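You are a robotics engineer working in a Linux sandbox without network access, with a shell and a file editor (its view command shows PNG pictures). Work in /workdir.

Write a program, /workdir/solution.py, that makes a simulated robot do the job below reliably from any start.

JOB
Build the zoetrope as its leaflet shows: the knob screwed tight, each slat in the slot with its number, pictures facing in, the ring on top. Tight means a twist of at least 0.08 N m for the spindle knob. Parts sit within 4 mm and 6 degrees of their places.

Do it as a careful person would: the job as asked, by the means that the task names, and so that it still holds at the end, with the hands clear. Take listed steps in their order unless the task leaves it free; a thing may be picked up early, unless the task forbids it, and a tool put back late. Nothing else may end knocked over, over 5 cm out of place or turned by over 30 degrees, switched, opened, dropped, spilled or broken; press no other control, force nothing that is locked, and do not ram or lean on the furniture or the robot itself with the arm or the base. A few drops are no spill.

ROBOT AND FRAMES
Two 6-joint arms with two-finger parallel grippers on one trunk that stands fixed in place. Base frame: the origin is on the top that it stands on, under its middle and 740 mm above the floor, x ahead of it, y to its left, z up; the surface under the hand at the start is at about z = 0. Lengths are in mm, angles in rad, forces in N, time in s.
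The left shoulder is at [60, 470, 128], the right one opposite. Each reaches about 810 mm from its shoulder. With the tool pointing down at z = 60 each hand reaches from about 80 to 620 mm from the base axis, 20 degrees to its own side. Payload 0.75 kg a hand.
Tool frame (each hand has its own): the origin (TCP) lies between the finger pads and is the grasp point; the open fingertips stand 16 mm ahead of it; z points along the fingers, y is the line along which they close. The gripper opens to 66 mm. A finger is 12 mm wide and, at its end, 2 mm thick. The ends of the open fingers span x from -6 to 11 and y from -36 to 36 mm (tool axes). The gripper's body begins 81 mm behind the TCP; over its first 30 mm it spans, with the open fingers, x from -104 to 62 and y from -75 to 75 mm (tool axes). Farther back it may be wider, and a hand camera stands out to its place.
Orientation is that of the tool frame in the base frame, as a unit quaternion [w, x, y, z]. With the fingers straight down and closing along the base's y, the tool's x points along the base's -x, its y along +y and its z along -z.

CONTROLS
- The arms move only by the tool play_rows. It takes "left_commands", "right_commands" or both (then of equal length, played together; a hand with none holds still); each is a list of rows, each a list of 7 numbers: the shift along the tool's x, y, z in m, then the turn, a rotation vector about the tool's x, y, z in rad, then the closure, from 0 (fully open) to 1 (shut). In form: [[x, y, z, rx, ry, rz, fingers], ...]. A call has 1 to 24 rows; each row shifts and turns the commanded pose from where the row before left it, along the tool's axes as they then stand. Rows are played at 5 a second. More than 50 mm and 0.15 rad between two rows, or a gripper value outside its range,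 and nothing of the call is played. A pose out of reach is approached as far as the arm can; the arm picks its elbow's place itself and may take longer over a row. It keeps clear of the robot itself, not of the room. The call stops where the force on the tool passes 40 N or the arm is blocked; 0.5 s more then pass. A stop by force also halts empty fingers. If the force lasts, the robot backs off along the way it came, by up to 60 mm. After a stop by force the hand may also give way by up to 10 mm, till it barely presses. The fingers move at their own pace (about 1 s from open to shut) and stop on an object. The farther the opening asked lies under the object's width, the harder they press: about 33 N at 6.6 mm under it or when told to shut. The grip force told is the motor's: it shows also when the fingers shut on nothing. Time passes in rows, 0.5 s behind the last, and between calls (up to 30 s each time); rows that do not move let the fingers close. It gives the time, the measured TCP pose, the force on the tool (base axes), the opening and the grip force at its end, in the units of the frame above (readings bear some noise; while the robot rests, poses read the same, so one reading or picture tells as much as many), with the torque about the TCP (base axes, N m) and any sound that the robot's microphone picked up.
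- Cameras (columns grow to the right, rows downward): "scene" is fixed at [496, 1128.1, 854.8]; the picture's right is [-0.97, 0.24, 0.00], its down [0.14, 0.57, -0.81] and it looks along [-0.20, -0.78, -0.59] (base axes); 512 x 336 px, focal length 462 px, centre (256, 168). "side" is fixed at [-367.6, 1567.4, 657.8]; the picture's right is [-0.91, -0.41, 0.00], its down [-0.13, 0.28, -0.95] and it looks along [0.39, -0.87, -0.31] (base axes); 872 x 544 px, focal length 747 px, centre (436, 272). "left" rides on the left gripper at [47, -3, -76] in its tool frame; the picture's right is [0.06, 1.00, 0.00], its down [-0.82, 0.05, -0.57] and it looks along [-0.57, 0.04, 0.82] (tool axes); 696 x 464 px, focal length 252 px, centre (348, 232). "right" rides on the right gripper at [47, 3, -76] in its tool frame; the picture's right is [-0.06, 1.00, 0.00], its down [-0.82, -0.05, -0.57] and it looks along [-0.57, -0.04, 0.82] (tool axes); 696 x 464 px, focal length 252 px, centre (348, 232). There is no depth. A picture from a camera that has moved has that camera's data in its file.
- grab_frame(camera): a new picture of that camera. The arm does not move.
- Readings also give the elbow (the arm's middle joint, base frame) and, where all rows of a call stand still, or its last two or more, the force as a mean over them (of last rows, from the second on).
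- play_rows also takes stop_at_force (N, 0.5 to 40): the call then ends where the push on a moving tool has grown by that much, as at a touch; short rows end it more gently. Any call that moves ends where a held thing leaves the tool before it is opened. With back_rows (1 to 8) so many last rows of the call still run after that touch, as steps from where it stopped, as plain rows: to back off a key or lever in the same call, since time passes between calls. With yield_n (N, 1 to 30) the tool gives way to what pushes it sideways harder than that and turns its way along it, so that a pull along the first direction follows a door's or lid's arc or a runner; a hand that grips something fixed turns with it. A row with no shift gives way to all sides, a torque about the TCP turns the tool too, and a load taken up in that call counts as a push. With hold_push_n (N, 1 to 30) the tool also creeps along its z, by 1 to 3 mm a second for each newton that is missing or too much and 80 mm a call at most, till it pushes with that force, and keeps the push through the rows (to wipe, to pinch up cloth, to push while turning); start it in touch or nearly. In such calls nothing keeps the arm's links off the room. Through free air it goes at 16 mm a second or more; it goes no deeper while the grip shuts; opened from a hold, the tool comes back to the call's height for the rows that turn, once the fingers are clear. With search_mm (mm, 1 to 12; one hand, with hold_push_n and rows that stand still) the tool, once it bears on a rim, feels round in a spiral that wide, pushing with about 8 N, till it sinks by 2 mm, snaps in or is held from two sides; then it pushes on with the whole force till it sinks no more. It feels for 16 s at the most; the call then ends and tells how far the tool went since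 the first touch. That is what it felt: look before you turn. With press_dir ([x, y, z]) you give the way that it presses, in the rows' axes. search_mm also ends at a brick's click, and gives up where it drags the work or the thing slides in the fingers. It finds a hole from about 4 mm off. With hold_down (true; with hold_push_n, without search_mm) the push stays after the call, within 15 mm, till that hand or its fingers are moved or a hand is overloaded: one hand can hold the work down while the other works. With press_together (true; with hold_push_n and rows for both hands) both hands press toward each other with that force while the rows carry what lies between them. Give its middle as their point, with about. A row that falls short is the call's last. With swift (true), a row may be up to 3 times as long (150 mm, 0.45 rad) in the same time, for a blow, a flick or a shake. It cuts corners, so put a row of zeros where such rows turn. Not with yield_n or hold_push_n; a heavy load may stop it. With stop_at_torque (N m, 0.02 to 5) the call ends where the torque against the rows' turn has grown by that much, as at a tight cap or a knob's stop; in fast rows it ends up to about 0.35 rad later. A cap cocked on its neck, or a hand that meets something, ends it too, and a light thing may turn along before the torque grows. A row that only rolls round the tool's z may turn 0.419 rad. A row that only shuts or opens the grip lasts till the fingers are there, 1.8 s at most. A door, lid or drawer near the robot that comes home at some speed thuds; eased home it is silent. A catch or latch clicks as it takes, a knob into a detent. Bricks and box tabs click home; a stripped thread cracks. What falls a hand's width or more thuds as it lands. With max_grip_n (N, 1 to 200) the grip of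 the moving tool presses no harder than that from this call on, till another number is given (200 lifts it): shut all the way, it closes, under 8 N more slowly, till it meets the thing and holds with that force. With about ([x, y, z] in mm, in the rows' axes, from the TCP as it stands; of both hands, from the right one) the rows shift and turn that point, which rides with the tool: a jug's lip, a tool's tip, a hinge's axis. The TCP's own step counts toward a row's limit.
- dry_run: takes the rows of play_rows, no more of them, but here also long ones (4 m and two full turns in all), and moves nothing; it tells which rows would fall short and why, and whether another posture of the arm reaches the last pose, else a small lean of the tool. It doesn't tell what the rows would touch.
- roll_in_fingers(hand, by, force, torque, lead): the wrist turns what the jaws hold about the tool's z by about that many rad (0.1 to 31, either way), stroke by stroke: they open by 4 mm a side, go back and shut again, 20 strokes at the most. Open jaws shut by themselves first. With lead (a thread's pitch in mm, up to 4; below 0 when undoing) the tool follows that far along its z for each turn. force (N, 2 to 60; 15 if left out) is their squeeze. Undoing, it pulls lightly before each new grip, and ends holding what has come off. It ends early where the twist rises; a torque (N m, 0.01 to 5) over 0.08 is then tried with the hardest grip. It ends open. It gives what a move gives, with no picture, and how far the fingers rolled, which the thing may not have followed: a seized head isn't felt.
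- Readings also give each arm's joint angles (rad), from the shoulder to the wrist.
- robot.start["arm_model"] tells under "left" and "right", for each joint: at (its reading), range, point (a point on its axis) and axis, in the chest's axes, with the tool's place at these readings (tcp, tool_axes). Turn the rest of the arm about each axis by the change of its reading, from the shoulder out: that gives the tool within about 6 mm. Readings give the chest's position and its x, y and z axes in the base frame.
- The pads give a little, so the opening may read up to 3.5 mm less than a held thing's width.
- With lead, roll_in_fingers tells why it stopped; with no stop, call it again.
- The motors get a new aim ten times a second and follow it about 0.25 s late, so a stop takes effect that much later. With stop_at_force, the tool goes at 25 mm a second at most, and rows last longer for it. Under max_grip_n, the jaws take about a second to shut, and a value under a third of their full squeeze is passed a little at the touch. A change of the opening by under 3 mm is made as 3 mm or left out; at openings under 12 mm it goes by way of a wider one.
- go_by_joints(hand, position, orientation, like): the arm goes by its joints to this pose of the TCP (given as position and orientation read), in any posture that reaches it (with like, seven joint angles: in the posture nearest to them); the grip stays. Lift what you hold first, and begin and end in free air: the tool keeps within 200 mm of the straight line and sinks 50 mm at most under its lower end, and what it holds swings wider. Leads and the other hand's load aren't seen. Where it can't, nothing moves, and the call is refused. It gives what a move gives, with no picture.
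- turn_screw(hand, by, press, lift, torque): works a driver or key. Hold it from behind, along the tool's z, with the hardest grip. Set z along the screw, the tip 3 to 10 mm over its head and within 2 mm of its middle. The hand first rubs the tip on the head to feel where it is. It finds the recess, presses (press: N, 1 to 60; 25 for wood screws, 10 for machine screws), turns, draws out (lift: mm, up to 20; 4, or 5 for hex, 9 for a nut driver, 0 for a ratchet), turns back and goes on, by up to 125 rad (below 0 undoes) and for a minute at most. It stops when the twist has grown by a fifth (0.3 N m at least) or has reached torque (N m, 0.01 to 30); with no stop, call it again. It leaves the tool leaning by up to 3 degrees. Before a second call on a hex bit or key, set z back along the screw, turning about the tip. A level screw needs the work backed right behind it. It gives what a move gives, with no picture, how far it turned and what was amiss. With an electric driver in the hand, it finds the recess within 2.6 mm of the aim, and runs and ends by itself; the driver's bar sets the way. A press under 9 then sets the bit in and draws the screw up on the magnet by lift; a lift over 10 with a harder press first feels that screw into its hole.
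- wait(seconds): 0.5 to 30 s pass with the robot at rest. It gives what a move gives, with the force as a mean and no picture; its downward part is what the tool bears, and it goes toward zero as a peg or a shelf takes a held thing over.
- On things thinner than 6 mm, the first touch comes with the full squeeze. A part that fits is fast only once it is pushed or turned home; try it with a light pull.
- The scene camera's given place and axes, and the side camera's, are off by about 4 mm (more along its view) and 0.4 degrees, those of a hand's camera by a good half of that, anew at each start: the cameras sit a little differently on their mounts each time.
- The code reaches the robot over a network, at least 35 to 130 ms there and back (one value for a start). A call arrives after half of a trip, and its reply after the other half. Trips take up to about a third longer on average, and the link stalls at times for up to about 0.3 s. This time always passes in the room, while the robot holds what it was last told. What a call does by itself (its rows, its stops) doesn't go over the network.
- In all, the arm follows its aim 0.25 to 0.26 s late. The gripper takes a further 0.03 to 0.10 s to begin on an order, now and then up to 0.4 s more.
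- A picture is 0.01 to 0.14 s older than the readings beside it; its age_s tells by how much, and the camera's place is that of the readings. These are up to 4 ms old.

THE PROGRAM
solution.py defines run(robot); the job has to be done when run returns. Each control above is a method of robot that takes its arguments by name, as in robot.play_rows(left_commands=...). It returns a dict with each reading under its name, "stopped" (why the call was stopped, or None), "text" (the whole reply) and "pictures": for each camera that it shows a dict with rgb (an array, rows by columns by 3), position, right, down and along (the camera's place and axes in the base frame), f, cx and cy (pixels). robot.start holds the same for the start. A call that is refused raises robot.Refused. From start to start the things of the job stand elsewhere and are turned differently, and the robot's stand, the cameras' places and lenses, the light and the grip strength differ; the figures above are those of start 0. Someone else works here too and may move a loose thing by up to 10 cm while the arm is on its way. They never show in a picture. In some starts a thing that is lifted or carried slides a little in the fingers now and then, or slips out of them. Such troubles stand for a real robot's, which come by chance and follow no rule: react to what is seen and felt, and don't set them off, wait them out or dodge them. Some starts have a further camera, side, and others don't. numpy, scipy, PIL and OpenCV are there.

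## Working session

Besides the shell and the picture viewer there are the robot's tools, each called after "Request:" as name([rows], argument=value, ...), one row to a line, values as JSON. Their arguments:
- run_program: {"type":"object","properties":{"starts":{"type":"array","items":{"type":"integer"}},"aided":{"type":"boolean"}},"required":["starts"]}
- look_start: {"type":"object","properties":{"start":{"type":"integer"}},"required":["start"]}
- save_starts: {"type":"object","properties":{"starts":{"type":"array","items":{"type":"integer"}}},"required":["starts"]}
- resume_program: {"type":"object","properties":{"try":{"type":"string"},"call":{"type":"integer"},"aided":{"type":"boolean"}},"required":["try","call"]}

Start 0 reads:
t: 0.0
left_position: [381.7, 377.0, 245.6]
left_orientation: [-0.006, 0.001, 1.0, 0.003]
left_contact_force: [-0.7, 0.7, -0.1]
left_moment: [0.0, 0.01, -0.01]
left_finger_gap: 66.1
left_finger_force: 0.0
left_joint angles: [0.283, -0.072, 0.0, 1.597, -0.002, 1.632, 0.281]
left_elbow: [96.2, 459.0, 432.0]
right_position: [349.9, -50.8, 246.0]
right_orientation: [-0.002, -0.002, 1.0, -0.002]
right_contact_force: [0.3, 1.0, -0.1]
right_moment: [0.01, 0.04, -0.02]
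right_finger_gap: 66.1
right_finger_force: 0.1
right_joint angles: [0.965, 0.703, 0.0, 0.431, 0.0, 2.016, 0.962]
right_elbow: [195.9, -272.9, 318.1]
chest position: [0.1, 0.0, 127.9]
chest axes: [[1.0, 0.0, 0.0], [0.0, 1.0, 0.0], [0.0, 0.0, 1.0]]
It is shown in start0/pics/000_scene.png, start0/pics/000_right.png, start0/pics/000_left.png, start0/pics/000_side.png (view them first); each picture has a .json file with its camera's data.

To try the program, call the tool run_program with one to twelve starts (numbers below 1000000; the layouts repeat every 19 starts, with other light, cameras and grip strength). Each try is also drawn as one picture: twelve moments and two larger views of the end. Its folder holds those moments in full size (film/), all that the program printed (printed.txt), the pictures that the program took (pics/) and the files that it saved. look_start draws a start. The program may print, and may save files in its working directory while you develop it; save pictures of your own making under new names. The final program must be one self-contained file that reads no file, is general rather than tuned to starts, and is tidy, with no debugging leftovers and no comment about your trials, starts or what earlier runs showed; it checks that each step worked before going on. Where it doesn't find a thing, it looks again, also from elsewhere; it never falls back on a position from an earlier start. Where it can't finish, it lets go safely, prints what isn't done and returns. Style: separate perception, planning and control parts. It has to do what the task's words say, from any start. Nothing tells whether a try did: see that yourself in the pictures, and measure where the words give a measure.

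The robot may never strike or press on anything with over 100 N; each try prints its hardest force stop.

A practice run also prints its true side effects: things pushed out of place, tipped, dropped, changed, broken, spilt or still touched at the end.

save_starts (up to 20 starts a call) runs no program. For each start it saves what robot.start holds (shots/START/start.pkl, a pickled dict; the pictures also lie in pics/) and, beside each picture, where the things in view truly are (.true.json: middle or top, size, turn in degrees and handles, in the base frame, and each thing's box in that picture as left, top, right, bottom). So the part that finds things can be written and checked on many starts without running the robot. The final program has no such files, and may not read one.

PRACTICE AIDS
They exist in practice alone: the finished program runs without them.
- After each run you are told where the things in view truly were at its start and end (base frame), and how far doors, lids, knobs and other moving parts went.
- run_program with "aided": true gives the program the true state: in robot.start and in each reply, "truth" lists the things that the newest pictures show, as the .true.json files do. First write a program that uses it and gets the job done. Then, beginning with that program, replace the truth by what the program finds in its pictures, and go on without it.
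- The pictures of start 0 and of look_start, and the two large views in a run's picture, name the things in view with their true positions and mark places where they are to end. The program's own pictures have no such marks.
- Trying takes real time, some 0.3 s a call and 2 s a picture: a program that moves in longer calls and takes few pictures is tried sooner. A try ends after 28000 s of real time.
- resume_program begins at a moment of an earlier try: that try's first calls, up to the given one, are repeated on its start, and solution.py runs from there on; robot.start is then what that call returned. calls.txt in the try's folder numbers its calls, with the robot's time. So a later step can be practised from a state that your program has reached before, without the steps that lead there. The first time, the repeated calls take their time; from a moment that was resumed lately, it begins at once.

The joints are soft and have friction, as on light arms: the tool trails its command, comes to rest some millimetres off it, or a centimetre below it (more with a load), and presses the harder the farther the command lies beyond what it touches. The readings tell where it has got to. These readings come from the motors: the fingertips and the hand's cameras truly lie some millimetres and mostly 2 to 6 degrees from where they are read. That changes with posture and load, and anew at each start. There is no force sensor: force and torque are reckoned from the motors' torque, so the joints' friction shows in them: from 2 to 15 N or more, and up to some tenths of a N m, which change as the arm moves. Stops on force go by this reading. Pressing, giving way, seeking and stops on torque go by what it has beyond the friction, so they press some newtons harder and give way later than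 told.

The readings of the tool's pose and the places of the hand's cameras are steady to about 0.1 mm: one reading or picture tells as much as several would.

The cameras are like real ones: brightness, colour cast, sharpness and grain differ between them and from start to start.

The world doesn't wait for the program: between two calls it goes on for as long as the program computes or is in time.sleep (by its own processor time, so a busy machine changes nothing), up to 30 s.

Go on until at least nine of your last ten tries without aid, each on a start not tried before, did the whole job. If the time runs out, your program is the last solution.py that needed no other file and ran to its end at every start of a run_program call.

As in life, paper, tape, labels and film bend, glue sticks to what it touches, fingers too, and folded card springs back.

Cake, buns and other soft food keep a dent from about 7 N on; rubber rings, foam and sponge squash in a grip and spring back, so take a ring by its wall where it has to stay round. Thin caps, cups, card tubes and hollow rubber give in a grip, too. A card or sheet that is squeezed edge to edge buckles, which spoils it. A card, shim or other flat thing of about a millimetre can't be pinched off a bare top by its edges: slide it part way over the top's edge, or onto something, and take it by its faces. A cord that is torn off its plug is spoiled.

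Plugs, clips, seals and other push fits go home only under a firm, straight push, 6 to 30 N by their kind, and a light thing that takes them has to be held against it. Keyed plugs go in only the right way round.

```bash
cd /workdir; ls -laR . | head -50; for f in start0/pics/*.json; do echo $f; cat $f; echo; done; nproc; free -g; python3 -c "import cv2, scipy, numpy; print(cv2.__version__, scipy.__version__, numpy.__version__)"; python3 --version
```

```text
.:
total 16
drwxr-xr-x  4 agent agent 4096 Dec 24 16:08 .
drwxr-xr-x 22 root  root  4096 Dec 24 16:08 ..
drwxr-xr-x  2 agent agent 4096 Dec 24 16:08 pics
drwxr-xr-x  3 agent agent 4096 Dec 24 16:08 start0

./pics:
total 8
drwxr-xr-x 2 agent agent 4096 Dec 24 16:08 .
drwxr-xr-x 4 agent agent 4096 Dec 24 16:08 ..

./start0:
total 12
drwxr-xr-x 3 agent agent 4096 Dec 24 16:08 .
drwxr-xr-x 4 agent agent 4096 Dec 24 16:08 ..
drwxr-xr-x 2 agent agent 4096 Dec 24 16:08 pics

./start0/pics:
total 1708
drwxr-xr-x 2 agent agent   4096 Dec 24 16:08 .
drwxr-xr-x 3 agent agent   4096 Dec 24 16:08 ..
-rw-r--r-- 1 agent agent    194 Jan  1  1970 000_left.json
-rw-r--r-- 1 agent agent 470324 Jan  1  1970 000_left.png
-rw-r--r-- 1 agent agent    195 Jan  1  1970 000_right.json
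-rw-r--r-- 1 agent agent 400649 Jan  1  1970 000_right.png
-rw-r--r-- 1 agent agent    195 Jan  1  1970 000_scene.json
-rw-r--r-- 1 agent agent 272266 Jan  1  1970 000_scene.png
-rw-r--r-- 1 agent agent    196 Jan  1  1970 000_side.json
-rw-r--r-- 1 agent agent 574983 Jan  1  1970 000_side.png
start0/pics/000_left.json
{"position": [334.9, 374.6, 321.9], "right": [-0.0575, 0.9984, 0.0073], "down": [0.824, 0.0433, 0.5648], "along": [0.5635, 0.0385, -0.8251], "f": 251.5, "cx": 348.0, "cy": 232.0, "age_s": 0.038}
start0/pics/000_right.json
{"position": [303.6, -48.0, 322.1], "right": [0.0572, 0.9984, -0.0048], "down": [0.8188, -0.0442, 0.5723], "along": [0.5711, -0.0367, -0.82], "f": 251.5, "cx": 348.0, "cy": 232.0, "age_s": 0.051}
start0/pics/000_scene.json
{"position": [496.0, 1128.1, 854.8], "right": [-0.9704, 0.2416, 0.0], "down": [0.1423, 0.5715, -0.8082], "along": [-0.1953, -0.7842, -0.589], "f": 461.6, "cx": 256.0, "cy": 168.0, "age_s": 0.043}
start0/pics/000_side.json
{"position": [-367.6, 1567.4, 657.8], "right": [-0.912, -0.4102, 0.0], "down": [-0.1277, 0.284, -0.9503], "along": [0.3898, -0.8666, -0.3115], "f": 747.3, "cx": 436.0, "cy": 272.0, "age_s": 0.089}
2
               total        used        free      shared  buff/cache   available
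Mem:               3           0           3           0           0           3
Swap:              0           0           0
4.12.0 1.16.1 2.3.5
Python 3.13.15
```

View /workdir/start0/pics/000_scene.png

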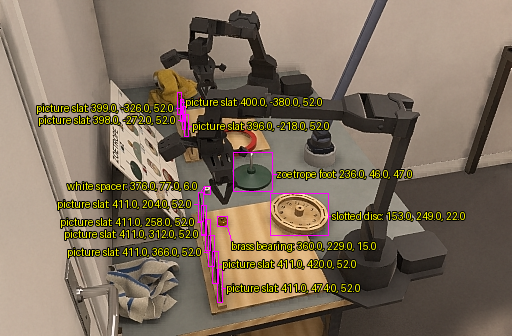

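View /workdir/start0/pics/000_right.png

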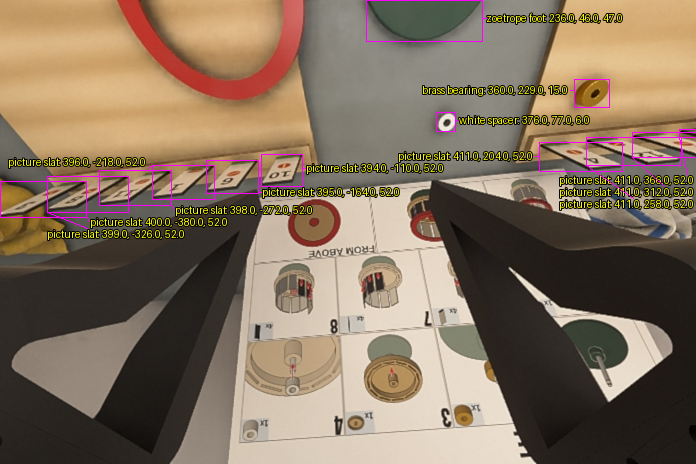

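View /workdir/start0/pics/000_left.png

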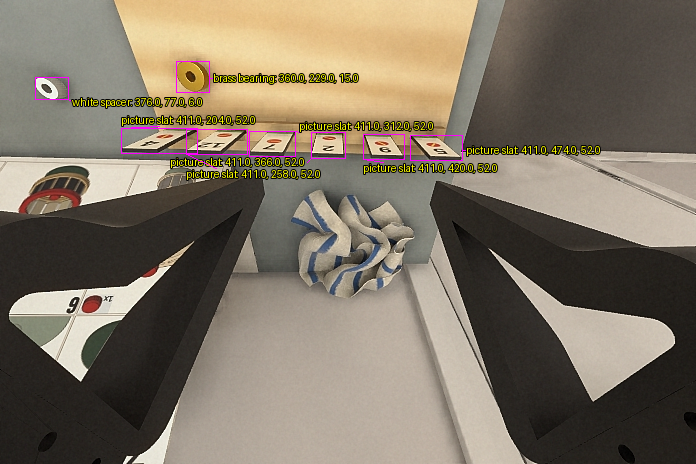

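View /workdir/start0/pics/000_side.png

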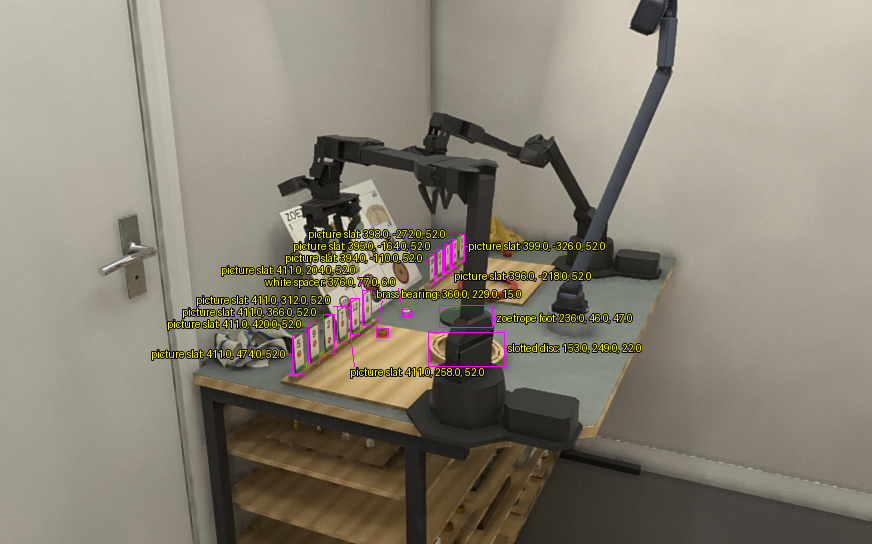

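Request:
save_starts(starts=[0,1,2,3,4,5,6,7,8,9,10,11,12,13,14,15,16,17,18])

```text
shots/0: start.pkl, pics/000_scene.true.json, pics/000_right.true.json, pics/000_left.true.json, pics/000_side.true.json
shots/1: start.pkl, pics/000_scene.true.json, pics/000_right.true.json, pics/000_left.true.json, pics/000_side.true.json
shots/2: start.pkl, pics/000_scene.true.json, pics/000_right.true.json, pics/000_left.true.json, pics/000_side.true.json
shots/3: start.pkl, pics/000_scene.true.json, pics/000_right.true.json, pics/000_left.true.json, pics/000_side.true.json
shots/4: start.pkl, pics/000_scene.true.json, pics/000_right.true.json, pics/000_left.true.json, pics/000_side.true.json
shots/5: start.pkl, pics/000_scene.true.json, pics/000_right.true.json, pics/000_left.true.json, pics/000_side.true.json
shots/6: start.pkl, pics/000_scene.true.json, pics/000_right.true.json, pics/000_left.true.json, pics/000_side.true.json
shots/7: start.pkl, pics/000_scene.true.json, pics/000_right.true.json, pics/000_left.true.json, pics/000_side.true.json
shots/8: start.pkl, pics/000_scene.true.json, pics/000_right.true.json, pics/000_left.true.json, pics/000_side.true.json
shots/9: start.pkl, pics/000_scene.true.json, pics/000_right.true.json, pics/000_left.true.json, pics/000_side.true.json
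shots/10: start.pkl, pics/000_scene.true.json, pics/000_right.true.json, pics/000_left.true.json, pics/000_side.true.json
shots/11: start.pkl, pics/000_scene.true.json, pics/000_right.true.json, pics/000_left.true.json, pics/000_side.true.json
shots/12: start.pkl, pics/000_scene.true.json, pics/000_right.true.json, pics/000_left.true.json, pics/000_side.true.json
shots/13: start.pkl, pics/000_scene.true.json, pics/000_right.true.json, pics/000_left.true.json, pics/000_side.true.json
shots/14: start.pkl, pics/000_scene.true.json, pics/000_right.true.json, pics/000_left.true.json, pics/000_side.true.json
shots/15: start.pkl, pics/000_scene.true.json, pics/000_right.true.json, pics/000_left.true.json, pics/000_side.true.json
shots/16: start.pkl, pics/000_scene.true.json, pics/000_right.true.json, pics/000_left.true.json, pics/000_side.true.json
shots/17: start.pkl, pics/000_scene.true.json, pics/000_right.true.json, pics/000_left.true.json, pics/000_side.true.json
shots/18: start.pkl, pics/000_scene.true.json, pics/000_right.true.json, pics/000_left.true.json, pics/000_side.true.json
```

```bash
cd /workdir; ls shots/0 shots/0/pics; cat shots/0/pics/000_scene.true.json; echo; python3 -c "
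import pickle
s=pickle.load(open('shots/0/start.pkl','rb'))
for k,v in s.items():
    if k=='pictures':
        for c,p in v.items(): print(c,{a:(b.shape if hasattr(b,'shape') and b.ndim>1 else b) for a,b in p.items()})
    else: print(k,repr(v))
"
```

```text
shots/0:
pics
start.pkl

shots/0/pics:
000_left.json
000_left.png
000_left.true.json
000_right.json
000_right.png
000_right.true.json
000_scene.json
000_scene.png
000_scene.true.json
000_side.json
000_side.png
000_side.true.json
{"time_s": 0.0, "things": [{"name": "zoetrope foot", "centre": [236.0, 46.0, 47.0], "size": [124.0, 124.0, 95.0], "yaw": -91.0, "tilt": 0, "foot_top_z": [0.0, 95.0], "box": [233, 152, 272, 191]}, {"name": "brass bearing", "centre": [360.0, 229.0, 15.0], "size": [26.0, 26.0, 12.0], "yaw": 140.0, "tilt": 0, "foot_top_z": [9.0, 21.0], "box": [217, 216, 227, 226]}, {"name": "slotted disc", "centre": [153.0, 249.0, 22.0], "size": [156.0, 156.0, 26.0], "yaw": 136.0, "tilt": 7, "foot_top_z": [-4.0, 47.0], "box": [270, 193, 328, 235]}, {"name": "white spacer", "centre": [376.0, 77.0, 6.0], "size": [19.0, 19.0, 12.0], "yaw": -6.0, "tilt": 0, "foot_top_z": [0.0, 12.0], "box": [204, 186, 210, 194]}, {"name": "picture slat", "centre": [396.0, -218.0, 52.0], "size": [30.0, 3.0, 85.0], "yaw": -89.0, "tilt": 1, "foot_top_z": [9.0, 94.0], "box": [184, 114, 188, 136]}, {"name": "picture slat", "centre": [411.0, 366.0, 52.0], "size": [30.0, 3.0, 85.0], "yaw": -90.0, "tilt": 0, "foot_top_z": [9.0, 94.0], "box": [208, 235, 214, 266]}, {"name": "picture slat", "centre": [400.0, -380.0, 52.0], "size": [30.0, 3.0, 85.0], "yaw": -89.0, "tilt": 1, "foot_top_z": [9.0, 94.0], "box": [177, 92, 181, 114]}, {"name": "picture slat", "centre": [411.0, 204.0, 52.0], "size": [30.0, 3.0, 85.0], "yaw": -90.0, "tilt": 0, "foot_top_z":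 [9.0, 94.0], "box": [198, 192, 203, 221]}, {"name": "picture slat", "centre": [411.0, 474.0, 52.0], "size": [30.0, 3.0, 85.0], "yaw": -90.0, "tilt": 0, "foot_top_z": [9.0, 94.0], "box": [217, 269, 222, 302]}, {"name": "picture slat", "centre": [395.0, -164.0, 52.0], "size": [30.0, 3.0, 85.0], "yaw": -89.0, "tilt": 1, "foot_top_z": [9.0, 94.0]}, {"name": "picture slat", "centre": [411.0, 312.0, 52.0], "size": [30.0, 3.0, 85.0], "yaw": -90.0, "tilt": 0, "foot_top_z": [9.0, 94.0], "box": [205, 219, 210, 250]}, {"name": "picture slat", "centre": [399.0, -326.0, 52.0], "size": [30.0, 3.0, 85.0], "yaw": -89.0, "tilt": 1, "foot_top_z": [9.0, 94.0], "box": [180, 99, 183, 121]}, {"name": "picture slat", "centre": [411.0, 420.0, 52.0], "size": [30.0, 3.0, 85.0], "yaw": -90.0, "tilt": 0, "foot_top_z": [9.0, 94.0], "box": [212, 251, 218, 283]}, {"name": "picture slat", "centre": [394.0, -110.0, 52.0], "size": [30.0, 3.0, 85.0], "yaw": -89.0, "tilt": 1, "foot_top_z": [9.0, 94.0]}, {"name": "picture slat", "centre": [398.0, -272.0, 52.0], "size": [30.0, 3.0, 85.0], "yaw": -89.0, "tilt": 1, "foot_top_z": [9.0, 94.0], "box": [182, 106, 185, 129]}, {"name": "picture slat", "centre": [411.0, 258.0, 52.0], "size": [30.0, 3.0, 85.0], "yaw": -90.0, "tilt": 0, "foot_top_z": [9.0, 94.0], "box": [201, 205, 206, 235]}]}
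stopped None
text 't: 0.0\nleft_position: [381.7, 377.0, 245.6]\nleft_orientation: [-0.006, 0.001, 1.0, 0.003]\nleft_contact_force: [-0.7, 0.7, -0.1]\nleft_moment: [0.0, 0.01, -0.01]\nleft_finger_gap: 66.1\nleft_finger_force: 0.0\nleft_joint angles: [0.283, -0.072, 0.0, 1.597, -0.002, 1.632, 0.281]\nleft_elbow: [96.2, 459.0, 432.0]\nright_position: [349.9, -50.8, 246.0]\nright_orientation: [-0.002, -0.002, 1.0, -0.002]\nright_contact_force: [0.3, 1.0, -0.1]\nright_moment: [0.01, 0.04, -0.02]\nright_finger_gap: 66.1\nright_finger_force: 0.1\nright_joint angles: [0.965, 0.703, 0.0, 0.431, 0.0, 2.016, 0.962]\nright_elbow: [195.9, -272.9, 318.1]\nchest position: [0.1, 0.0, 127.9]\nchest axes: [[1.0, 0.0, 0.0], [0.0, 1.0, 0.0], [0.0, 0.0, 1.0]]'
t 0.0
left_position [381.7, 377.0, 245.6]
left_orientation [-0.006, 0.001, 1.0, 0.003]
left_contact_force [-0.7, 0.7, -0.1]
left_moment [0.0, 0.01, -0.01]
left_finger_gap 66.1
left_finger_force 0.0
left_joint angles [0.283, -0.072, 0.0, 1.597, -0.002, 1.632, 0.281]
left_elbow [96.2, 459.0, 432.0]
right_position [349.9, -50.8, 246.0]
right_orientation [-0.002, -0.002, 1.0, -0.002]
right_contact_force [0.3, 1.0, -0.1]
right_moment [0.01, 0.04, -0.02]
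right_finger_gap 66.1
right_finger_force 0.1
right_joint angles [0.965, 0.703, 0.0, 0.431, 0.0, 2.016, 0.962]
right_elbow [195.9, -272.9, 318.1]
chest position [0.1, 0.0, 127.9]
chest axes [[1.0, 0.0, 0.0], [0.0, 1.0, 0.0], [0.0, 0.0, 1.0]]
scene {'position': array([ 496. , 1128.1,  854.8]), 'right': array([-0.9704,  0.2416,  0.    ]), 'down': array([ 0.1423,  0.5715, -0.8082]), 'along': array([-0.1953, -0.7842, -0.589 ]), 'f': 461.6, 'cx': 256.0, 'cy': 168.0, 'age_s': 0.043, 'rgb': (336, 512, 3)}
right {'position': array([303.6, -48. , 322.1]), 'right': array([ 0.0572,  0.9984, -0.0048]), 'down': array([ 0.8188, -0.0442,  0.5723]), 'along': array([ 0.5711, -0.0367, -0.82  ]), 'f': 251.5, 'cx': 348.0, 'cy': 232.0, 'age_s': 0.051, 'rgb': (464, 696, 3)}
left {'position': array([334.9, 374.6, 321.9]), 'right': array([-0.0575,  0.9984,  0.0073]), 'down': array([0.824 , 0.0433, 0.5648]), 'along': array([ 0.5635,  0.0385, -0.8251]), 'f': 251.5, 'cx': 348.0, 'cy': 232.0, 'age_s': 0.038, 'rgb': (464, 696, 3)}
side {'position': array([-367.6, 1567.4,  657.8]), 'right': array([-0.912 , -0.4102,  0.    ]), 'down': array([-0.1277,  0.284 , -0.9503]), 'along': array([ 0.3898, -0.8666, -0.3115]), 'f': 747.3, 'cx': 436.0, 'cy': 272.0, 'age_s': 0.089, 'rgb': (544, 872, 3)}
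arm_model {'left': {'at': [0.28274, -0.07173, 0.0, 1.5968, -0.00157, 1.63136, 0.28065], 'range': [[-3.05433, 3.05433], [-1.81514, 1.22173], [0.0, 0.0], [0.03491, 3.10669], [-3.05433, 3.05433], [-1.8326, 2.19911], [-3.05433, 3.05433]], 'point': [[60.0, 470.0, -48.0], [60.0, 470.0, 0.0], [60.0, 470.0, 0.0], [96.4, 459.4, 303.5], [288.2, 403.7, 312.7], [384.2, 375.8, 317.2], [382.7, 376.4, 212.5]], 'axis': [[0.0, 0.0, -1.0], [0.279, 0.9603, 0.0], [0.0, 0.0, 0.0], [0.279, 0.9603, 0.0], [-0.9593, 0.2787, -0.0457], [0.2789, 0.9603, 0.0016], [0.0138, -0.0057, 0.9999]], 'slides': [False, False, False, False, False, False, False], 'tcp': [381.5, 377.0, 117.5], 'tool_axes': [[-0.9999, 0.0011, 0.013], [0.0012, 1.0, 0.0057], [-0.013, 0.0057, -0.9999]]}, 'right': {'at': [0.96569, 0.70267, 0.0, 0.43022, 0.00017, 2.0162, 0.9615], 'range': [[-3.05433, 3.05433], [-1.81514, 1.22173], [0.0, 0.0], [0.03491, 3.10669], [-3.05433, 3.05433], [-1.8326, 2.19911], [-3.05433, 3.05433]], 'point': [[60.0, -470.0, -48.0], [60.0, -470.0, 0.0], [60.0, -470.0, 0.0], [196.2, -273.2, 190.5], [299.2, -124.2, 275.3], [350.7, -49.7, 317.7], [350.3, -50.4, 213.0]], 'axis': [[0.0, 0.0, 1.0], [-0.8224, 0.5689, 0.0], [0.0, 0.0, 0.0], [-0.8224, 0.5689, 0.0], [0.5152, 0.7448, 0.424], [-0.8225, 0.5688, 0.0002], [-0.0044, -0.006, -1.0]], 'slides': [False, False, False, False, False, False, False], 'tcp': [349.9, -50.9, 118.0], 'tool_axes': [[-1.0, -0.0035, 0.0037], [-0.0035, 1.0, -0.006], [-0.0036, -0.006, -1.0]]}}
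```

```bash
cd /workdir; python3 -c "
import json,glob,pickle
for i in range(19):
    th={}
    for f in glob.glob(f'shots/{i}/pics/*.true.json'):
        for t in json.load(open(f))['things']:
            th[(t['name'],tuple(t['centre']))]=t
    s=pickle.load(open(f'shots/{i}/start.pkl','rb'))
    print('---',i, list(s['pictures']), s['left_position'], s['right_position'], s['chest position'], s['arm_model']['left']['point'][1], s['arm_model']['right']['point'][1], [ (c,p['rgb'].shape,p['f']) for c,p in s['pictures'].items()])
    for k,t in sorted(th.items()):
        if 'slat' in k[0]: continue
        print('  ',t['name'],t['centre'],t['size'],t['yaw'],t['tilt'],t['foot_top_z'], {a:b for a,b in t.items() if a not in ('name','centre','size','yaw','tilt','foot_top_z','box')})
    sl=sorted([t for k,t in th.items() if 'slat' in k[0]],key=lambda t:t['centre'][1])
    print('  ',[(int(t['centre'][0]),int(t['centre'][1]),int(t['yaw']),t['tilt']) for t in sl], set(tuple(t['size']) for t in sl), set(t['centre'][2] for t in sl))
"
```

```text
--- 0 ['scene', 'right', 'left', 'side'] [381.7, 377.0, 245.6] [349.9, -50.8, 246.0] [0.1, 0.0, 127.9] [60.0, 470.0, 0.0] [60.0, -470.0, 0.0] [('scene', (336, 512, 3), 461.6), ('right', (464, 696, 3), 251.5), ('left', (464, 696, 3), 251.5), ('side', (544, 872, 3), 747.3)]
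   brass bearing [360.0, 229.0, 15.0] [26.0, 26.0, 12.0] 140.0 0 [9.0, 21.0] {}
   slotted disc [153.0, 249.0, 22.0] [156.0, 156.0, 26.0] 136.0 7 [-4.0, 47.0] {}
   white spacer [376.0, 77.0, 6.0] [19.0, 19.0, 12.0] -6.0 0 [0.0, 12.0] {}
   zoetrope foot [236.0, 46.0, 47.0] [124.0, 124.0, 95.0] -91.0 0 [0.0, 95.0] {}
   [(400, -380, -89, 1), (399, -326, -89, 1), (398, -272, -89, 1), (396, -218, -89, 1), (395, -164, -89, 1), (394, -110, -89, 1), (411, 204, -90, 0), (411, 258, -90, 0), (411, 312, -90, 0), (411, 366, -90, 0), (411, 420, -90, 0), (411, 474, -90, 0)] {(30.0, 3.0, 85.0)} {52.0}
--- 1 ['scene', 'right', 'left', 'side'] [286.3, 207.2, 301.6] [286.6, -35.0, 265.9] [0.1, 0.1, 127.8] [60.0, 470.0, 0.0] [60.0, -470.0, 0.0] [('scene', (336, 512, 3), 362.3), ('right', (464, 696, 3), 251.5), ('left', (464, 696, 3), 251.5), ('side', (544, 872, 3), 747.3)]
   brass bearing [268.0, 428.0, 15.0] [26.0, 26.0, 12.0] -29.0 0 [9.0, 21.0] {}
   slotted disc [274.0, 234.0, 22.0] [156.0, 156.0, 26.0] -169.0 0 [9.0, 35.0] {}
   white spacer [459.0, 216.0, 15.0] [19.0, 19.0, 12.0] 93.0 0 [9.0, 21.0] {}
   zoetrope foot [325.0, 26.0, 47.0] [124.0, 124.0, 95.0] -74.0 0 [0.0, 95.0] {}
   [(497, -395, -85, 1), (492, -341, -85, 1), (488, -287, -85, 1), (483, -234, -85, 1), (479, -180, -85, 1), (474, -126, -85, 1), (507, 194, -85, 0), (502, 248, -85, 0), (498, 302, -85, 0), (494, 356, -85, 0), (489, 410, -85, 0), (485, 463, -85, 0)] {(30.0, 3.0, 85.0)} {52.0}
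--- 2 ['scene', 'right', 'left', 'side'] [325.2, 263.4, 281.4] [340.3, -90.7, 243.7] [-0.1, 0.0, 128.0] [60.0, 470.0, 0.0] [60.0, -470.0, 0.0] [('scene', (336, 512, 3), 336.4), ('right', (464, 696, 3), 251.5), ('left', (464, 696, 3), 251.5), ('side', (544, 872, 3), 625.7)]
   brass bearing [198.0, 327.0, 6.0] [26.0, 26.0, 12.0] 94.0 0 [0.0, 12.0] {}
   slotted disc [228.0, 208.0, 21.0] [156.0, 156.0, 26.0] 83.0 6 [-2.0, 43.0] {}
   white spacer [208.0, 412.0, 9.0] [19.0, 19.0, 12.0] 89.0 90 [-4.0, 21.0] {}
   zoetrope foot [324.0, 34.0, 47.0] [124.0, 124.0, 95.0] -92.0 0 [0.0, 95.0] {}
   [(499, -416, -89, 1), (499, -362, -89, 1), (498, -308, -89, 1), (498, -254, -89, 1), (498, -200, -89, 1), (497, -146, -89, 1), (498, 211, -85, 0), (494, 265, -85, 0), (489, 319, -85, 0), (484, 373, -85, 0), (480, 427, -85, 0), (475, 480, -85, 0)] {(30.0, 3.0, 85.0)} {52.0}
--- 3 ['scene', 'right', 'left', 'side'] [309.5, 282.0, 316.4] [341.7, -87.5, 243.5] [-0.1, -0.0, 127.9] [60.0, 470.0, 0.0] [60.0, -470.0, 0.0] [('scene', (336, 512, 3), 461.6), ('right', (464, 696, 3), 251.5), ('left', (464, 696, 3), 251.5), ('side', (544, 872, 3), 481.0)]
   brass bearing [500.0, 504.0, 6.0] [26.0, 26.0, 12.0] 149.0 0 [0.0, 12.0] {}
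   slotted disc [137.0, 232.0, 20.0] [156.0, 156.0, 26.0] 20.0 5 [-2.0, 43.0] {}
   white spacer [227.0, 457.0, 15.0] [19.0, 19.0, 12.0] -41.0 0 [9.0, 21.0] {}
   zoetrope foot [240.0, 34.0, 47.0] [124.0, 124.0, 95.0] -98.0 0 [0.0, 95.0] {}
   [(403, -415, -88, 1), (401, -361, -88, 1), (399, -307, -88, 1), (397, -253, -88, 1), (395, -199, -88, 1), (393, -145, -88, 1), (411, 204, -90, 0), (411, 258, -90, 0), (411, 312, -90, 0), (411, 366, -90, 0), (411, 420, -90, 0), (411, 474, -90, 0)] {(30.0, 3.0, 85.0)} {52.0}
--- 4 ['scene', 'right', 'left', 'side'] [275.7, 221.8, 325.5] [286.7, -40.4, 283.6] [0.1, 0.1, 127.9] [60.0, 470.0, 0.0] [60.0, -470.0, 0.0] [('scene', (336, 512, 3), 333.6), ('right', (464, 696, 3), 251.5), ('left', (464, 696, 3), 251.5), ('side', (544, 872, 3), 727.4)]
   brass bearing [215.0, 426.0, 6.0] [26.0, 26.0, 12.0] 131.0 0 [0.0, 12.0] {}
   slotted disc [255.0, 282.0, 22.0] [156.0, 156.0, 26.0] 79.0 0 [9.0, 35.0] {}
   white spacer [290.0, 400.0, 15.0] [19.0, 19.0, 12.0] -58.0 0 [9.0, 21.0] {}
   zoetrope foot [352.0, 42.0, 47.0] [124.0, 124.0, 95.0] -75.0 0 [0.0, 95.0] {}
   [(480, -412, -90, 1), (479, -358, -90, 1), (479, -304, -90, 1), (479, -250, -90, 1), (479, -196, -90, 1), (478, -142, -90, 1), (499, 210, -92, 0), (501, 264, -92, 0), (503, 318, -92, 0), (504, 372, -92, 0), (506, 426, -92, 0), (507, 480, -92, 0)] {(30.0, 3.0, 85.0)} {52.0}
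--- 5 ['scene', 'right', 'left', 'side'] [300.3, 290.9, 270.9] [287.0, -27.9, 243.0] [-0.0, 0.0, 127.9] [60.0, 470.0, 0.0] [60.0, -470.0, 0.0] [('scene', (336, 512, 3), 314.5), ('right', (464, 696, 3), 251.5), ('left', (464, 696, 3), 251.5), ('side', (544, 872, 3), 747.3)]
   brass bearing [254.0, 453.0, 15.0] [26.0, 26.0, 12.0] -164.0 0 [9.0, 21.0] {}
   slotted disc [311.0, 319.0, 22.0] [156.0, 156.0, 26.0] -90.0 0 [9.0, 35.0] {}
   white spacer [113.0, 248.0, 6.0] [19.0, 19.0, 12.0] -132.0 0 [0.0, 12.0] {}
   zoetrope foot [266.0, 95.0, 47.0] [124.0, 124.0, 95.0] -95.0 0 [0.0, 95.0] {}
   [(430, -360, -90, 1), (430, -306, -90, 1), (431, -252, -90, 1), (431, -198, -90, 1), (431, -144, -90, 1), (431, -90, -90, 1), (461, 254, -90, 0), (461, 308, -90, 0), (461, 362, -90, 0), (461, 416, -90, 0), (461, 470, -90, 0), (461, 524, -90, 0)] {(30.0, 3.0, 85.0)} {52.0}
--- 6 ['scene', 'right', 'left', 'side'] [345.2, 235.0, 245.3] [344.3, -77.6, 243.7] [0.0, -0.0, 128.0] [60.0, 470.0, 0.0] [60.0, -470.0, 0.0] [('scene', (336, 512, 3), 461.6), ('right', (464, 696, 3), 251.5), ('left', (464, 696, 3), 251.5), ('side', (544, 872, 3), 594.8)]
   brass bearing [337.0, 438.0, 15.0] [26.0, 26.0, 12.0] -171.0 0 [9.0, 21.0] {}
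   slotted disc [227.0, 248.0, 21.0] [156.0, 156.0, 26.0] -17.0 6 [-2.0, 45.0] {}
   white spacer [242.0, 394.0, 15.0] [19.0, 19.0, 12.0] 99.0 0 [9.0, 21.0] {}
   zoetrope foot [318.0, 49.0, 47.0] [124.0, 124.0, 95.0] -84.0 0 [0.0, 95.0] {}
   [(511, -406, -90, 1), (511, -352, -90, 1), (511, -298, -90, 1), (511, -244, -90, 1), (511, -190, -90, 1), (511, -136, -90, 1), (487, 194, -93, 0), (490, 248, -93, 0), (492, 302, -93, 0), (495, 356, -93, 0), (497, 410, -93, 0), (500, 464, -93, 0)] {(30.0, 3.0, 85.0)} {52.0}
--- 7 ['scene', 'right', 'left', 'side'] [402.1, 324.8, 244.9] [349.9, -45.6, 243.1] [0.0, -0.1, 128.0] [60.0, 470.0, 0.0] [60.0, -470.0, 0.0] [('scene', (336, 512, 3), 436.3), ('right', (464, 696, 3), 251.5), ('left', (464, 696, 3), 251.5), ('side', (544, 872, 3), 747.3)]
   brass bearing [292.0, 445.0, 15.0] [26.0, 26.0, 12.0] -152.0 0 [9.0, 21.0] {}
   slotted disc [330.0, 267.0, 22.0] [156.0, 156.0, 26.0] -89.0 0 [9.0, 35.0] {}
   white spacer [205.0, 411.0, 9.0] [19.0, 19.0, 12.0] 89.0 90 [-4.0, 21.0] {}
   zoetrope foot [336.0, 25.0, 47.0] [124.0, 124.0, 95.0] -82.0 0 [0.0, 95.0] {}
   [(511, -406, -90, 1), (511, -352, -90, 1), (511, -298, -90, 1), (511, -244, -90, 1), (511, -190, -90, 1), (511, -136, -90, 1), (481, 205, -89, 0), (480, 259, -89, 0), (479, 313, -89, 0), (479, 367, -89, 0), (478, 420, -89, 0), (477, 474, -89, 0)] {(30.0, 3.0, 85.0)} {52.0}
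--- 8 ['scene', 'right', 'left', 'side'] [361.1, 305.3, 271.9] [287.8, -21.6, 242.9] [0.1, -0.1, 128.1] [60.0, 470.0, 0.0] [60.0, -470.0, 0.0] [('scene', (336, 512, 3), 316.8), ('right', (464, 696, 3), 251.5), ('left', (464, 696, 3), 251.5), ('side', (544, 872, 3), 747.3)]
   brass bearing [512.0, 482.0, 6.0] [26.0, 26.0, 12.0] -78.0 0 [0.0, 12.0] {}
   slotted disc [246.0, 247.0, 22.0] [156.0, 156.0, 26.0] -90.0 0 [9.0, 35.0] {}
   white spacer [319.0, 112.0, 6.0] [19.0, 19.0, 12.0] 116.0 0 [0.0, 12.0] {}
   zoetrope foot [216.0, 34.0, 47.0] [124.0, 124.0, 95.0] -98.0 0 [0.0, 95.0] {}
   [(400, -422, -90, 1), (400, -368, -90, 1), (400, -314, -90, 1), (401, -260, -90, 1), (401, -206, -90, 1), (401, -152, -90, 1), (396, 181, -90, 0), (396, 235, -90, 0), (397, 289, -90, 0), (397, 343, -90, 0), (397, 397, -90, 0), (398, 451, -90, 0)] {(30.0, 3.0, 85.0)} {52.0}
--- 9 ['scene', 'right', 'left', 'side'] [338.6, 244.7, 245.4] [340.1, -94.5, 243.4] [-0.0, 0.2, 128.2] [60.0, 470.0, 0.0] [60.0, -470.0, 0.0] [('scene', (336, 512, 3), 362.0), ('right', (464, 696, 3), 251.5), ('left', (464, 696, 3), 251.5), ('side', (544, 872, 3), 747.3)]
   disc board [396.0, 339.0, 11.0] [330.0, 280.0, 21.0] -90.0 0 [0.0, 21.0] {}
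   slotted disc [249.0, 420.0, 21.0] [156.0, 156.0, 26.0] 11.0 6 [-2.0, 44.0] {}
   spindle knob [409.0, -301.0, 18.0] [28.0, 28.0, 17.0] -2.0 0 [9.0, 26.0] {}
   top ring [320.0, -173.0, 17.0] [158.0, 158.0, 16.0] -106.0 0 [9.0, 25.0] {}
   white spacer [701.0, 278.0, 6.0] [19.0, 19.0, 12.0] 79.0 0 [0.0, 12.0] {}
   zoetrope foot [350.0, 39.0, 47.0] [124.0, 124.0, 95.0] -77.0 0 [0.0, 95.0] {}
   [(501, -284, -86, 1), (497, -230, -86, 1), (494, -176, -86, 1), (491, -122, -86, 1), (511, 204, -90, 0), (511, 258, -90, 0), (511, 312, -90, 0), (511, 366, -90, 0), (511, 420, -90, 0), (511, 474, -90, 0)] {(30.0, 3.0, 85.0)} {52.0}
--- 10 ['scene', 'right', 'left', 'side'] [278.5, 218.8, 319.7] [347.7, -60.9, 243.0] [-0.1, 0.0, 128.0] [60.0, 470.0, 0.0] [60.0, -470.0, 0.0] [('scene', (336, 512, 3), 201.5), ('right', (464, 696, 3), 251.5), ('left', (464, 696, 3), 251.5), ('side', (544, 872, 3), 747.3)]
   brass bearing [268.0, 149.0, 6.0] [26.0, 26.0, 12.0] -151.0 0 [0.0, 12.0] {}
   slotted disc [271.0, 302.0, 22.0] [156.0, 156.0, 26.0] 101.0 0 [9.0, 35.0] {}
   white spacer [314.0, 183.0, 15.0] [19.0, 19.0, 12.0] -47.0 0 [9.0, 21.0] {}
   zoetrope foot [356.0, 34.0, 47.0] [124.0, 124.0, 95.0] -95.0 0 [0.0, 95.0] {}
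   [(502, -389, -84, 1), (497, -335, -84, 1), (491, -281, -84, 1), (486, -228, -84, 1), (481, -174, -84, 1), (475, -120, -84, 1), (511, 204, -90, 0), (511, 258, -90, 0), (511, 312, -90, 0), (511, 366, -90, 0), (511, 420, -90, 0), (511, 474, -90, 0)] {(30.0, 3.0, 85.0)} {52.0}
--- 11 ['scene', 'right', 'left', 'side'] [340.9, 242.2, 245.0] [350.1, -50.4, 243.4] [-0.1, 0.0, 128.1] [60.0, 470.0, 0.0] [60.0, -470.0, 0.0] [('scene', (336, 512, 3), 219.2), ('right', (464, 696, 3), 251.5), ('left', (464, 696, 3), 251.5), ('side', (544, 872, 3), 693.5)]
   brass bearing [313.0, 499.0, 15.0] [26.0, 26.0, 12.0] 102.0 0 [9.0, 21.0] {}
   slotted disc [261.0, 269.0, 22.0] [156.0, 156.0, 26.0] -90.0 0 [9.0, 35.0] {}
   white spacer [27.0, 148.0, 6.0] [19.0, 19.0, 12.0] -9.0 0 [0.0, 12.0] {}
   zoetrope foot [215.0, 48.0, 47.0] [124.0, 124.0, 95.0] -97.0 0 [0.0, 95.0] {}
   [(377, -416, -94, 1), (380, -363, -94, 1), (384, -309, -94, 1), (388, -255, -94, 1), (391, -201, -94, 1), (395, -147, -94, 1), (411, 204, -90, 0), (411, 258, -90, 0), (411, 312, -90, 0), (411, 366, -90, 0), (411, 420, -90, 0), (411, 474, -90, 0)] {(30.0, 3.0, 85.0)} {52.0}
--- 12 ['scene', 'right', 'left', 'side'] [411.7, 368.7, 244.8] [287.7, -25.4, 243.4] [0.1, 0.1, 128.1] [60.0, 470.0, 0.0] [60.0, -470.0, 0.0] [('scene', (336, 512, 3), 461.6), ('right', (464, 696, 3), 251.5), ('left', (464, 696, 3), 251.5), ('side', (544, 872, 3), 747.3)]
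   brass bearing [411.0, 476.0, 15.0] [26.0, 26.0, 12.0] 69.0 0 [9.0, 21.0] {}
   slotted disc [225.0, 301.0, 22.0] [156.0, 156.0, 26.0] 6.0 6 [-1.0, 45.0] {}
   white spacer [246.0, 423.0, 15.0] [19.0, 19.0, 12.0] -120.0 0 [9.0, 21.0] {}
   zoetrope foot [317.0, 60.0, 47.0] [124.0, 124.0, 95.0] -83.0 0 [0.0, 95.0] {}
   [(499, -368, -85, 1), (495, -314, -85, 1), (490, -260, -85, 1), (486, -207, -85, 1), (482, -153, -85, 1), (477, -99, -85, 1), (480, 182, -92, 0), (482, 236, -92, 0), (483, 290, -92, 0), (485, 343, -92, 0), (486, 397, -92, 0), (488, 451, -92, 0)] {(30.0, 3.0, 85.0)} {52.0}
--- 13 ['scene', 'right', 'left', 'side'] [360.2, 369.3, 245.4] [395.6, -470.3, 203.5] [-0.0, -0.0, 128.0] [60.0, 470.0, 0.0] [60.0, -470.0, 0.0] [('scene', (336, 512, 3), 352.2), ('right', (464, 696, 3), 251.5), ('left', (464, 696, 3), 251.5), ('side', (544, 872, 3), 677.1)]
   brass bearing [241.0, 526.0, 15.0] [26.0, 26.0, 12.0] -160.0 0 [9.0, 21.0] {}
   slotted disc [284.0, 321.0, 22.0] [156.0, 156.0, 26.0] -88.0 0 [9.0, 35.0] {}
   white spacer [163.0, 242.0, 9.0] [19.0, 19.0, 12.0] 102.0 90 [-4.0, 21.0] {}
   zoetrope foot [307.0, 90.0, 47.0] [124.0, 124.0, 95.0] -74.0 0 [0.0, 95.0] {}
   [(451, -333, -90, 1), (451, -279, -90, 1), (452, -225, -90, 1), (452, -171, -90, 1), (453, -117, -90, 1), (453, -63, -90, 1), (436, 260, -88, 0), (434, 314, -88, 0), (432, 368, -88, 0), (431, 422, -88, 0), (429, 476, -88, 0), (427, 530, -88, 0)] {(30.0, 3.0, 85.0)} {52.0}
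--- 14 ['scene', 'right', 'left', 'side'] [292.1, 300.1, 331.1] [350.1, -48.2, 243.4] [-0.0, -0.0, 127.9] [60.0, 470.0, 0.0] [60.0, -470.0, 0.0] [('scene', (336, 512, 3), 314.7), ('right', (464, 696, 3), 251.5), ('left', (464, 696, 3), 251.5), ('side', (544, 872, 3), 684.1)]
   brass bearing [123.0, 290.0, 6.0] [26.0, 26.0, 12.0] 29.0 0 [0.0, 12.0] {}
   slotted disc [261.0, 269.0, 22.0] [156.0, 156.0, 26.0] -90.0 0 [9.0, 35.0] {}
   white spacer [109.0, 345.0, 6.0] [19.0, 19.0, 12.0] -127.0 0 [0.0, 12.0] {}
   zoetrope foot [237.0, 59.0, 47.0] [124.0, 124.0, 95.0] -105.0 0 [0.0, 95.0] {}
   [(398, -418, -89, 1), (397, -364, -89, 1), (396, -310, -89, 1), (395, -256, -89, 1), (394, -202, -89, 1), (393, -148, -89, 1), (411, 204, -90, 0), (411, 258, -90, 0), (411, 312, -90, 0), (411, 366, -90, 0), (411, 420, -90, 0), (411, 474, -90, 0)] {(30.0, 3.0, 85.0)} {52.0}
--- 15 ['scene', 'right', 'left', 'side'] [307.0, 174.8, 244.6] [348.3, -58.2, 243.4] [-0.0, -0.1, 128.0] [60.0, 470.0, 0.0] [60.0, -470.0, 0.0] [('scene', (336, 512, 3), 318.3), ('right', (464, 696, 3), 251.5), ('left', (464, 696, 3), 251.5), ('side', (544, 872, 3), 747.3)]
   brass bearing [428.0, 229.0, 15.0] [26.0, 26.0, 12.0] -141.0 0 [9.0, 21.0] {}
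   slotted disc [242.0, 399.0, 22.0] [156.0, 156.0, 26.0] 92.0 0 [9.0, 35.0] {}
   white spacer [632.0, 456.0, 6.0] [19.0, 19.0, 12.0] -130.0 0 [0.0, 12.0] {}
   zoetrope foot [314.0, 6.0, 47.0] [124.0, 124.0, 95.0] -117.0 0 [0.0, 95.0] {}
   [(501, -411, -92, 1), (502, -357, -92, 1), (504, -303, -92, 1), (506, -249, -92, 1), (508, -195, -92, 1), (510, -141, -92, 1), (463, 191, -96, 0), (469, 245, -96, 0), (474, 299, -96, 0), (480, 352, -96, 0), (485, 406, -96, 0), (491, 460, -96, 0)] {(30.0, 3.0, 85.0)} {52.0}
--- 16 ['scene', 'right', 'left', 'side'] [301.3, 183.9, 244.5] [285.3, -49.1, 285.4] [0.1, -0.0, 128.0] [60.0, 470.0, 0.0] [60.0, -470.0, 0.0] [('scene', (336, 512, 3), 459.3), ('right', (464, 696, 3), 251.5), ('left', (464, 696, 3), 251.5), ('side', (544, 872, 3), 721.1)]
   brass bearing [222.0, 68.0, 6.0] [26.0, 26.0, 12.0] 33.0 0 [0.0, 12.0] {}
   slotted disc [237.0, 285.0, 22.0] [156.0, 156.0, 26.0] 166.0 0 [9.0, 35.0] {}
   white spacer [284.0, 416.0, 15.0] [19.0, 19.0, 12.0] -1.0 0 [9.0, 21.0] {}
   zoetrope foot [324.0, 32.0, 47.0] [124.0, 124.0, 95.0] -89.0 0 [0.0, 95.0] {}
   [(494, -405, -91, 1), (495, -351, -91, 1), (495, -297, -91, 1), (496, -243, -91, 1), (497, -189, -91, 1), (498, -135, -91, 1), (490, 210, -89, 0), (489, 264, -89, 0), (488, 318, -89, 0), (487, 372, -89, 0), (486, 426, -89, 0), (485, 480, -89, 0)] {(30.0, 3.0, 85.0)} {52.0}
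--- 17 ['scene', 'right', 'left', 'side'] [304.6, 178.7, 245.2] [342.1, -88.6, 244.0] [0.0, 0.1, 127.9] [60.0, 470.0, 0.0] [60.0, -470.0, 0.0] [('scene', (336, 512, 3), 316.5), ('right', (464, 696, 3), 251.5), ('left', (464, 696, 3), 251.5), ('side', (544, 872, 3), 640.6)]
   brass bearing [360.0, 519.0, 6.0] [26.0, 26.0, 12.0] -85.0 0 [0.0, 12.0] {}
   slotted disc [265.0, 235.0, 22.0] [156.0, 156.0, 26.0] -171.0 0 [9.0, 35.0] {}
   white spacer [191.0, 411.0, 6.0] [19.0, 19.0, 12.0] 121.0 0 [0.0, 12.0] {}
   zoetrope foot [335.0, 10.0, 47.0] [124.0, 124.0, 95.0] -98.0 0 [0.0, 95.0] {}
   [(490, -413, -94, 1), (494, -359, -94, 1), (497, -305, -94, 1), (501, -251, -94, 1), (504, -198, -94, 1), (508, -144, -94, 1), (511, 204, -90, 0), (511, 258, -90, 0), (511, 312, -90, 0), (511, 366, -90, 0), (511, 420, -90, 0), (511, 474, -90, 0)] {(30.0, 3.0, 85.0)} {52.0}
--- 18 ['scene', 'right', 'left', 'side'] [282.1, 213.9, 295.4] [345.7, -71.6, 243.2] [-0.2, 0.0, 127.9] [60.0, 470.0, 0.0] [60.0, -470.0, 0.0] [('scene', (336, 512, 3), 344.9), ('right', (464, 696, 3), 251.5), ('left', (464, 696, 3), 251.5), ('side', (544, 872, 3), 599.3)]
   brass bearing [472.0, 192.0, 15.0] [26.0, 26.0, 12.0] -107.0 0 [9.0, 21.0] {}
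   slotted disc [244.0, 388.0, 21.0] [156.0, 156.0, 26.0] -154.0 6 [-3.0, 45.0] {}
   white spacer [388.0, 130.0, 6.0] [19.0, 19.0, 12.0] 0.0 0 [0.0, 12.0] {}
   zoetrope foot [360.0, 9.0, 47.0] [124.0, 124.0, 95.0] -111.0 0 [0.0, 95.0] {}
   [(487, -393, -91, 1), (488, -339, -91, 1), (488, -285, -91, 1), (489, -231, -91, 1), (490, -177, -91, 1), (490, -123, -91, 1), (505, 209, -90, 0), (506, 263, -90, 0), (506, 317, -90, 0), (506, 371, -90, 0), (506, 425, -90, 0), (506, 479, -90, 0)] {(30.0, 3.0, 85.0)} {52.0}
```

```bash
cd /workdir; mkdir -p tmp; python3 -c "
from PIL import Image
for cam,cols in (('scene',4),('side',3),('left',3),('right',3)):
    ims=[Image.open(f'shots/{i}/pics/000_{cam}.png') for i in range(19)]
    w,h=ims[0].size
    per=cols*3
    for k in range(0,19,per):
        M=Image.new('RGB',(w*cols,h*3))
        for j,im in enumerate(ims[k:k+per]): M.paste(im,((j%cols)*w,(j//cols)*h))
        M.save(f'tmp/m_{cam}_{k}.png')
"; ls tmp
```

```text
m_left_0.png
m_left_18.png
m_left_9.png
m_right_0.png
m_right_18.png
m_right_9.png
m_scene_0.png
m_scene_12.png
m_side_0.png
m_side_18.png
m_side_9.png
```

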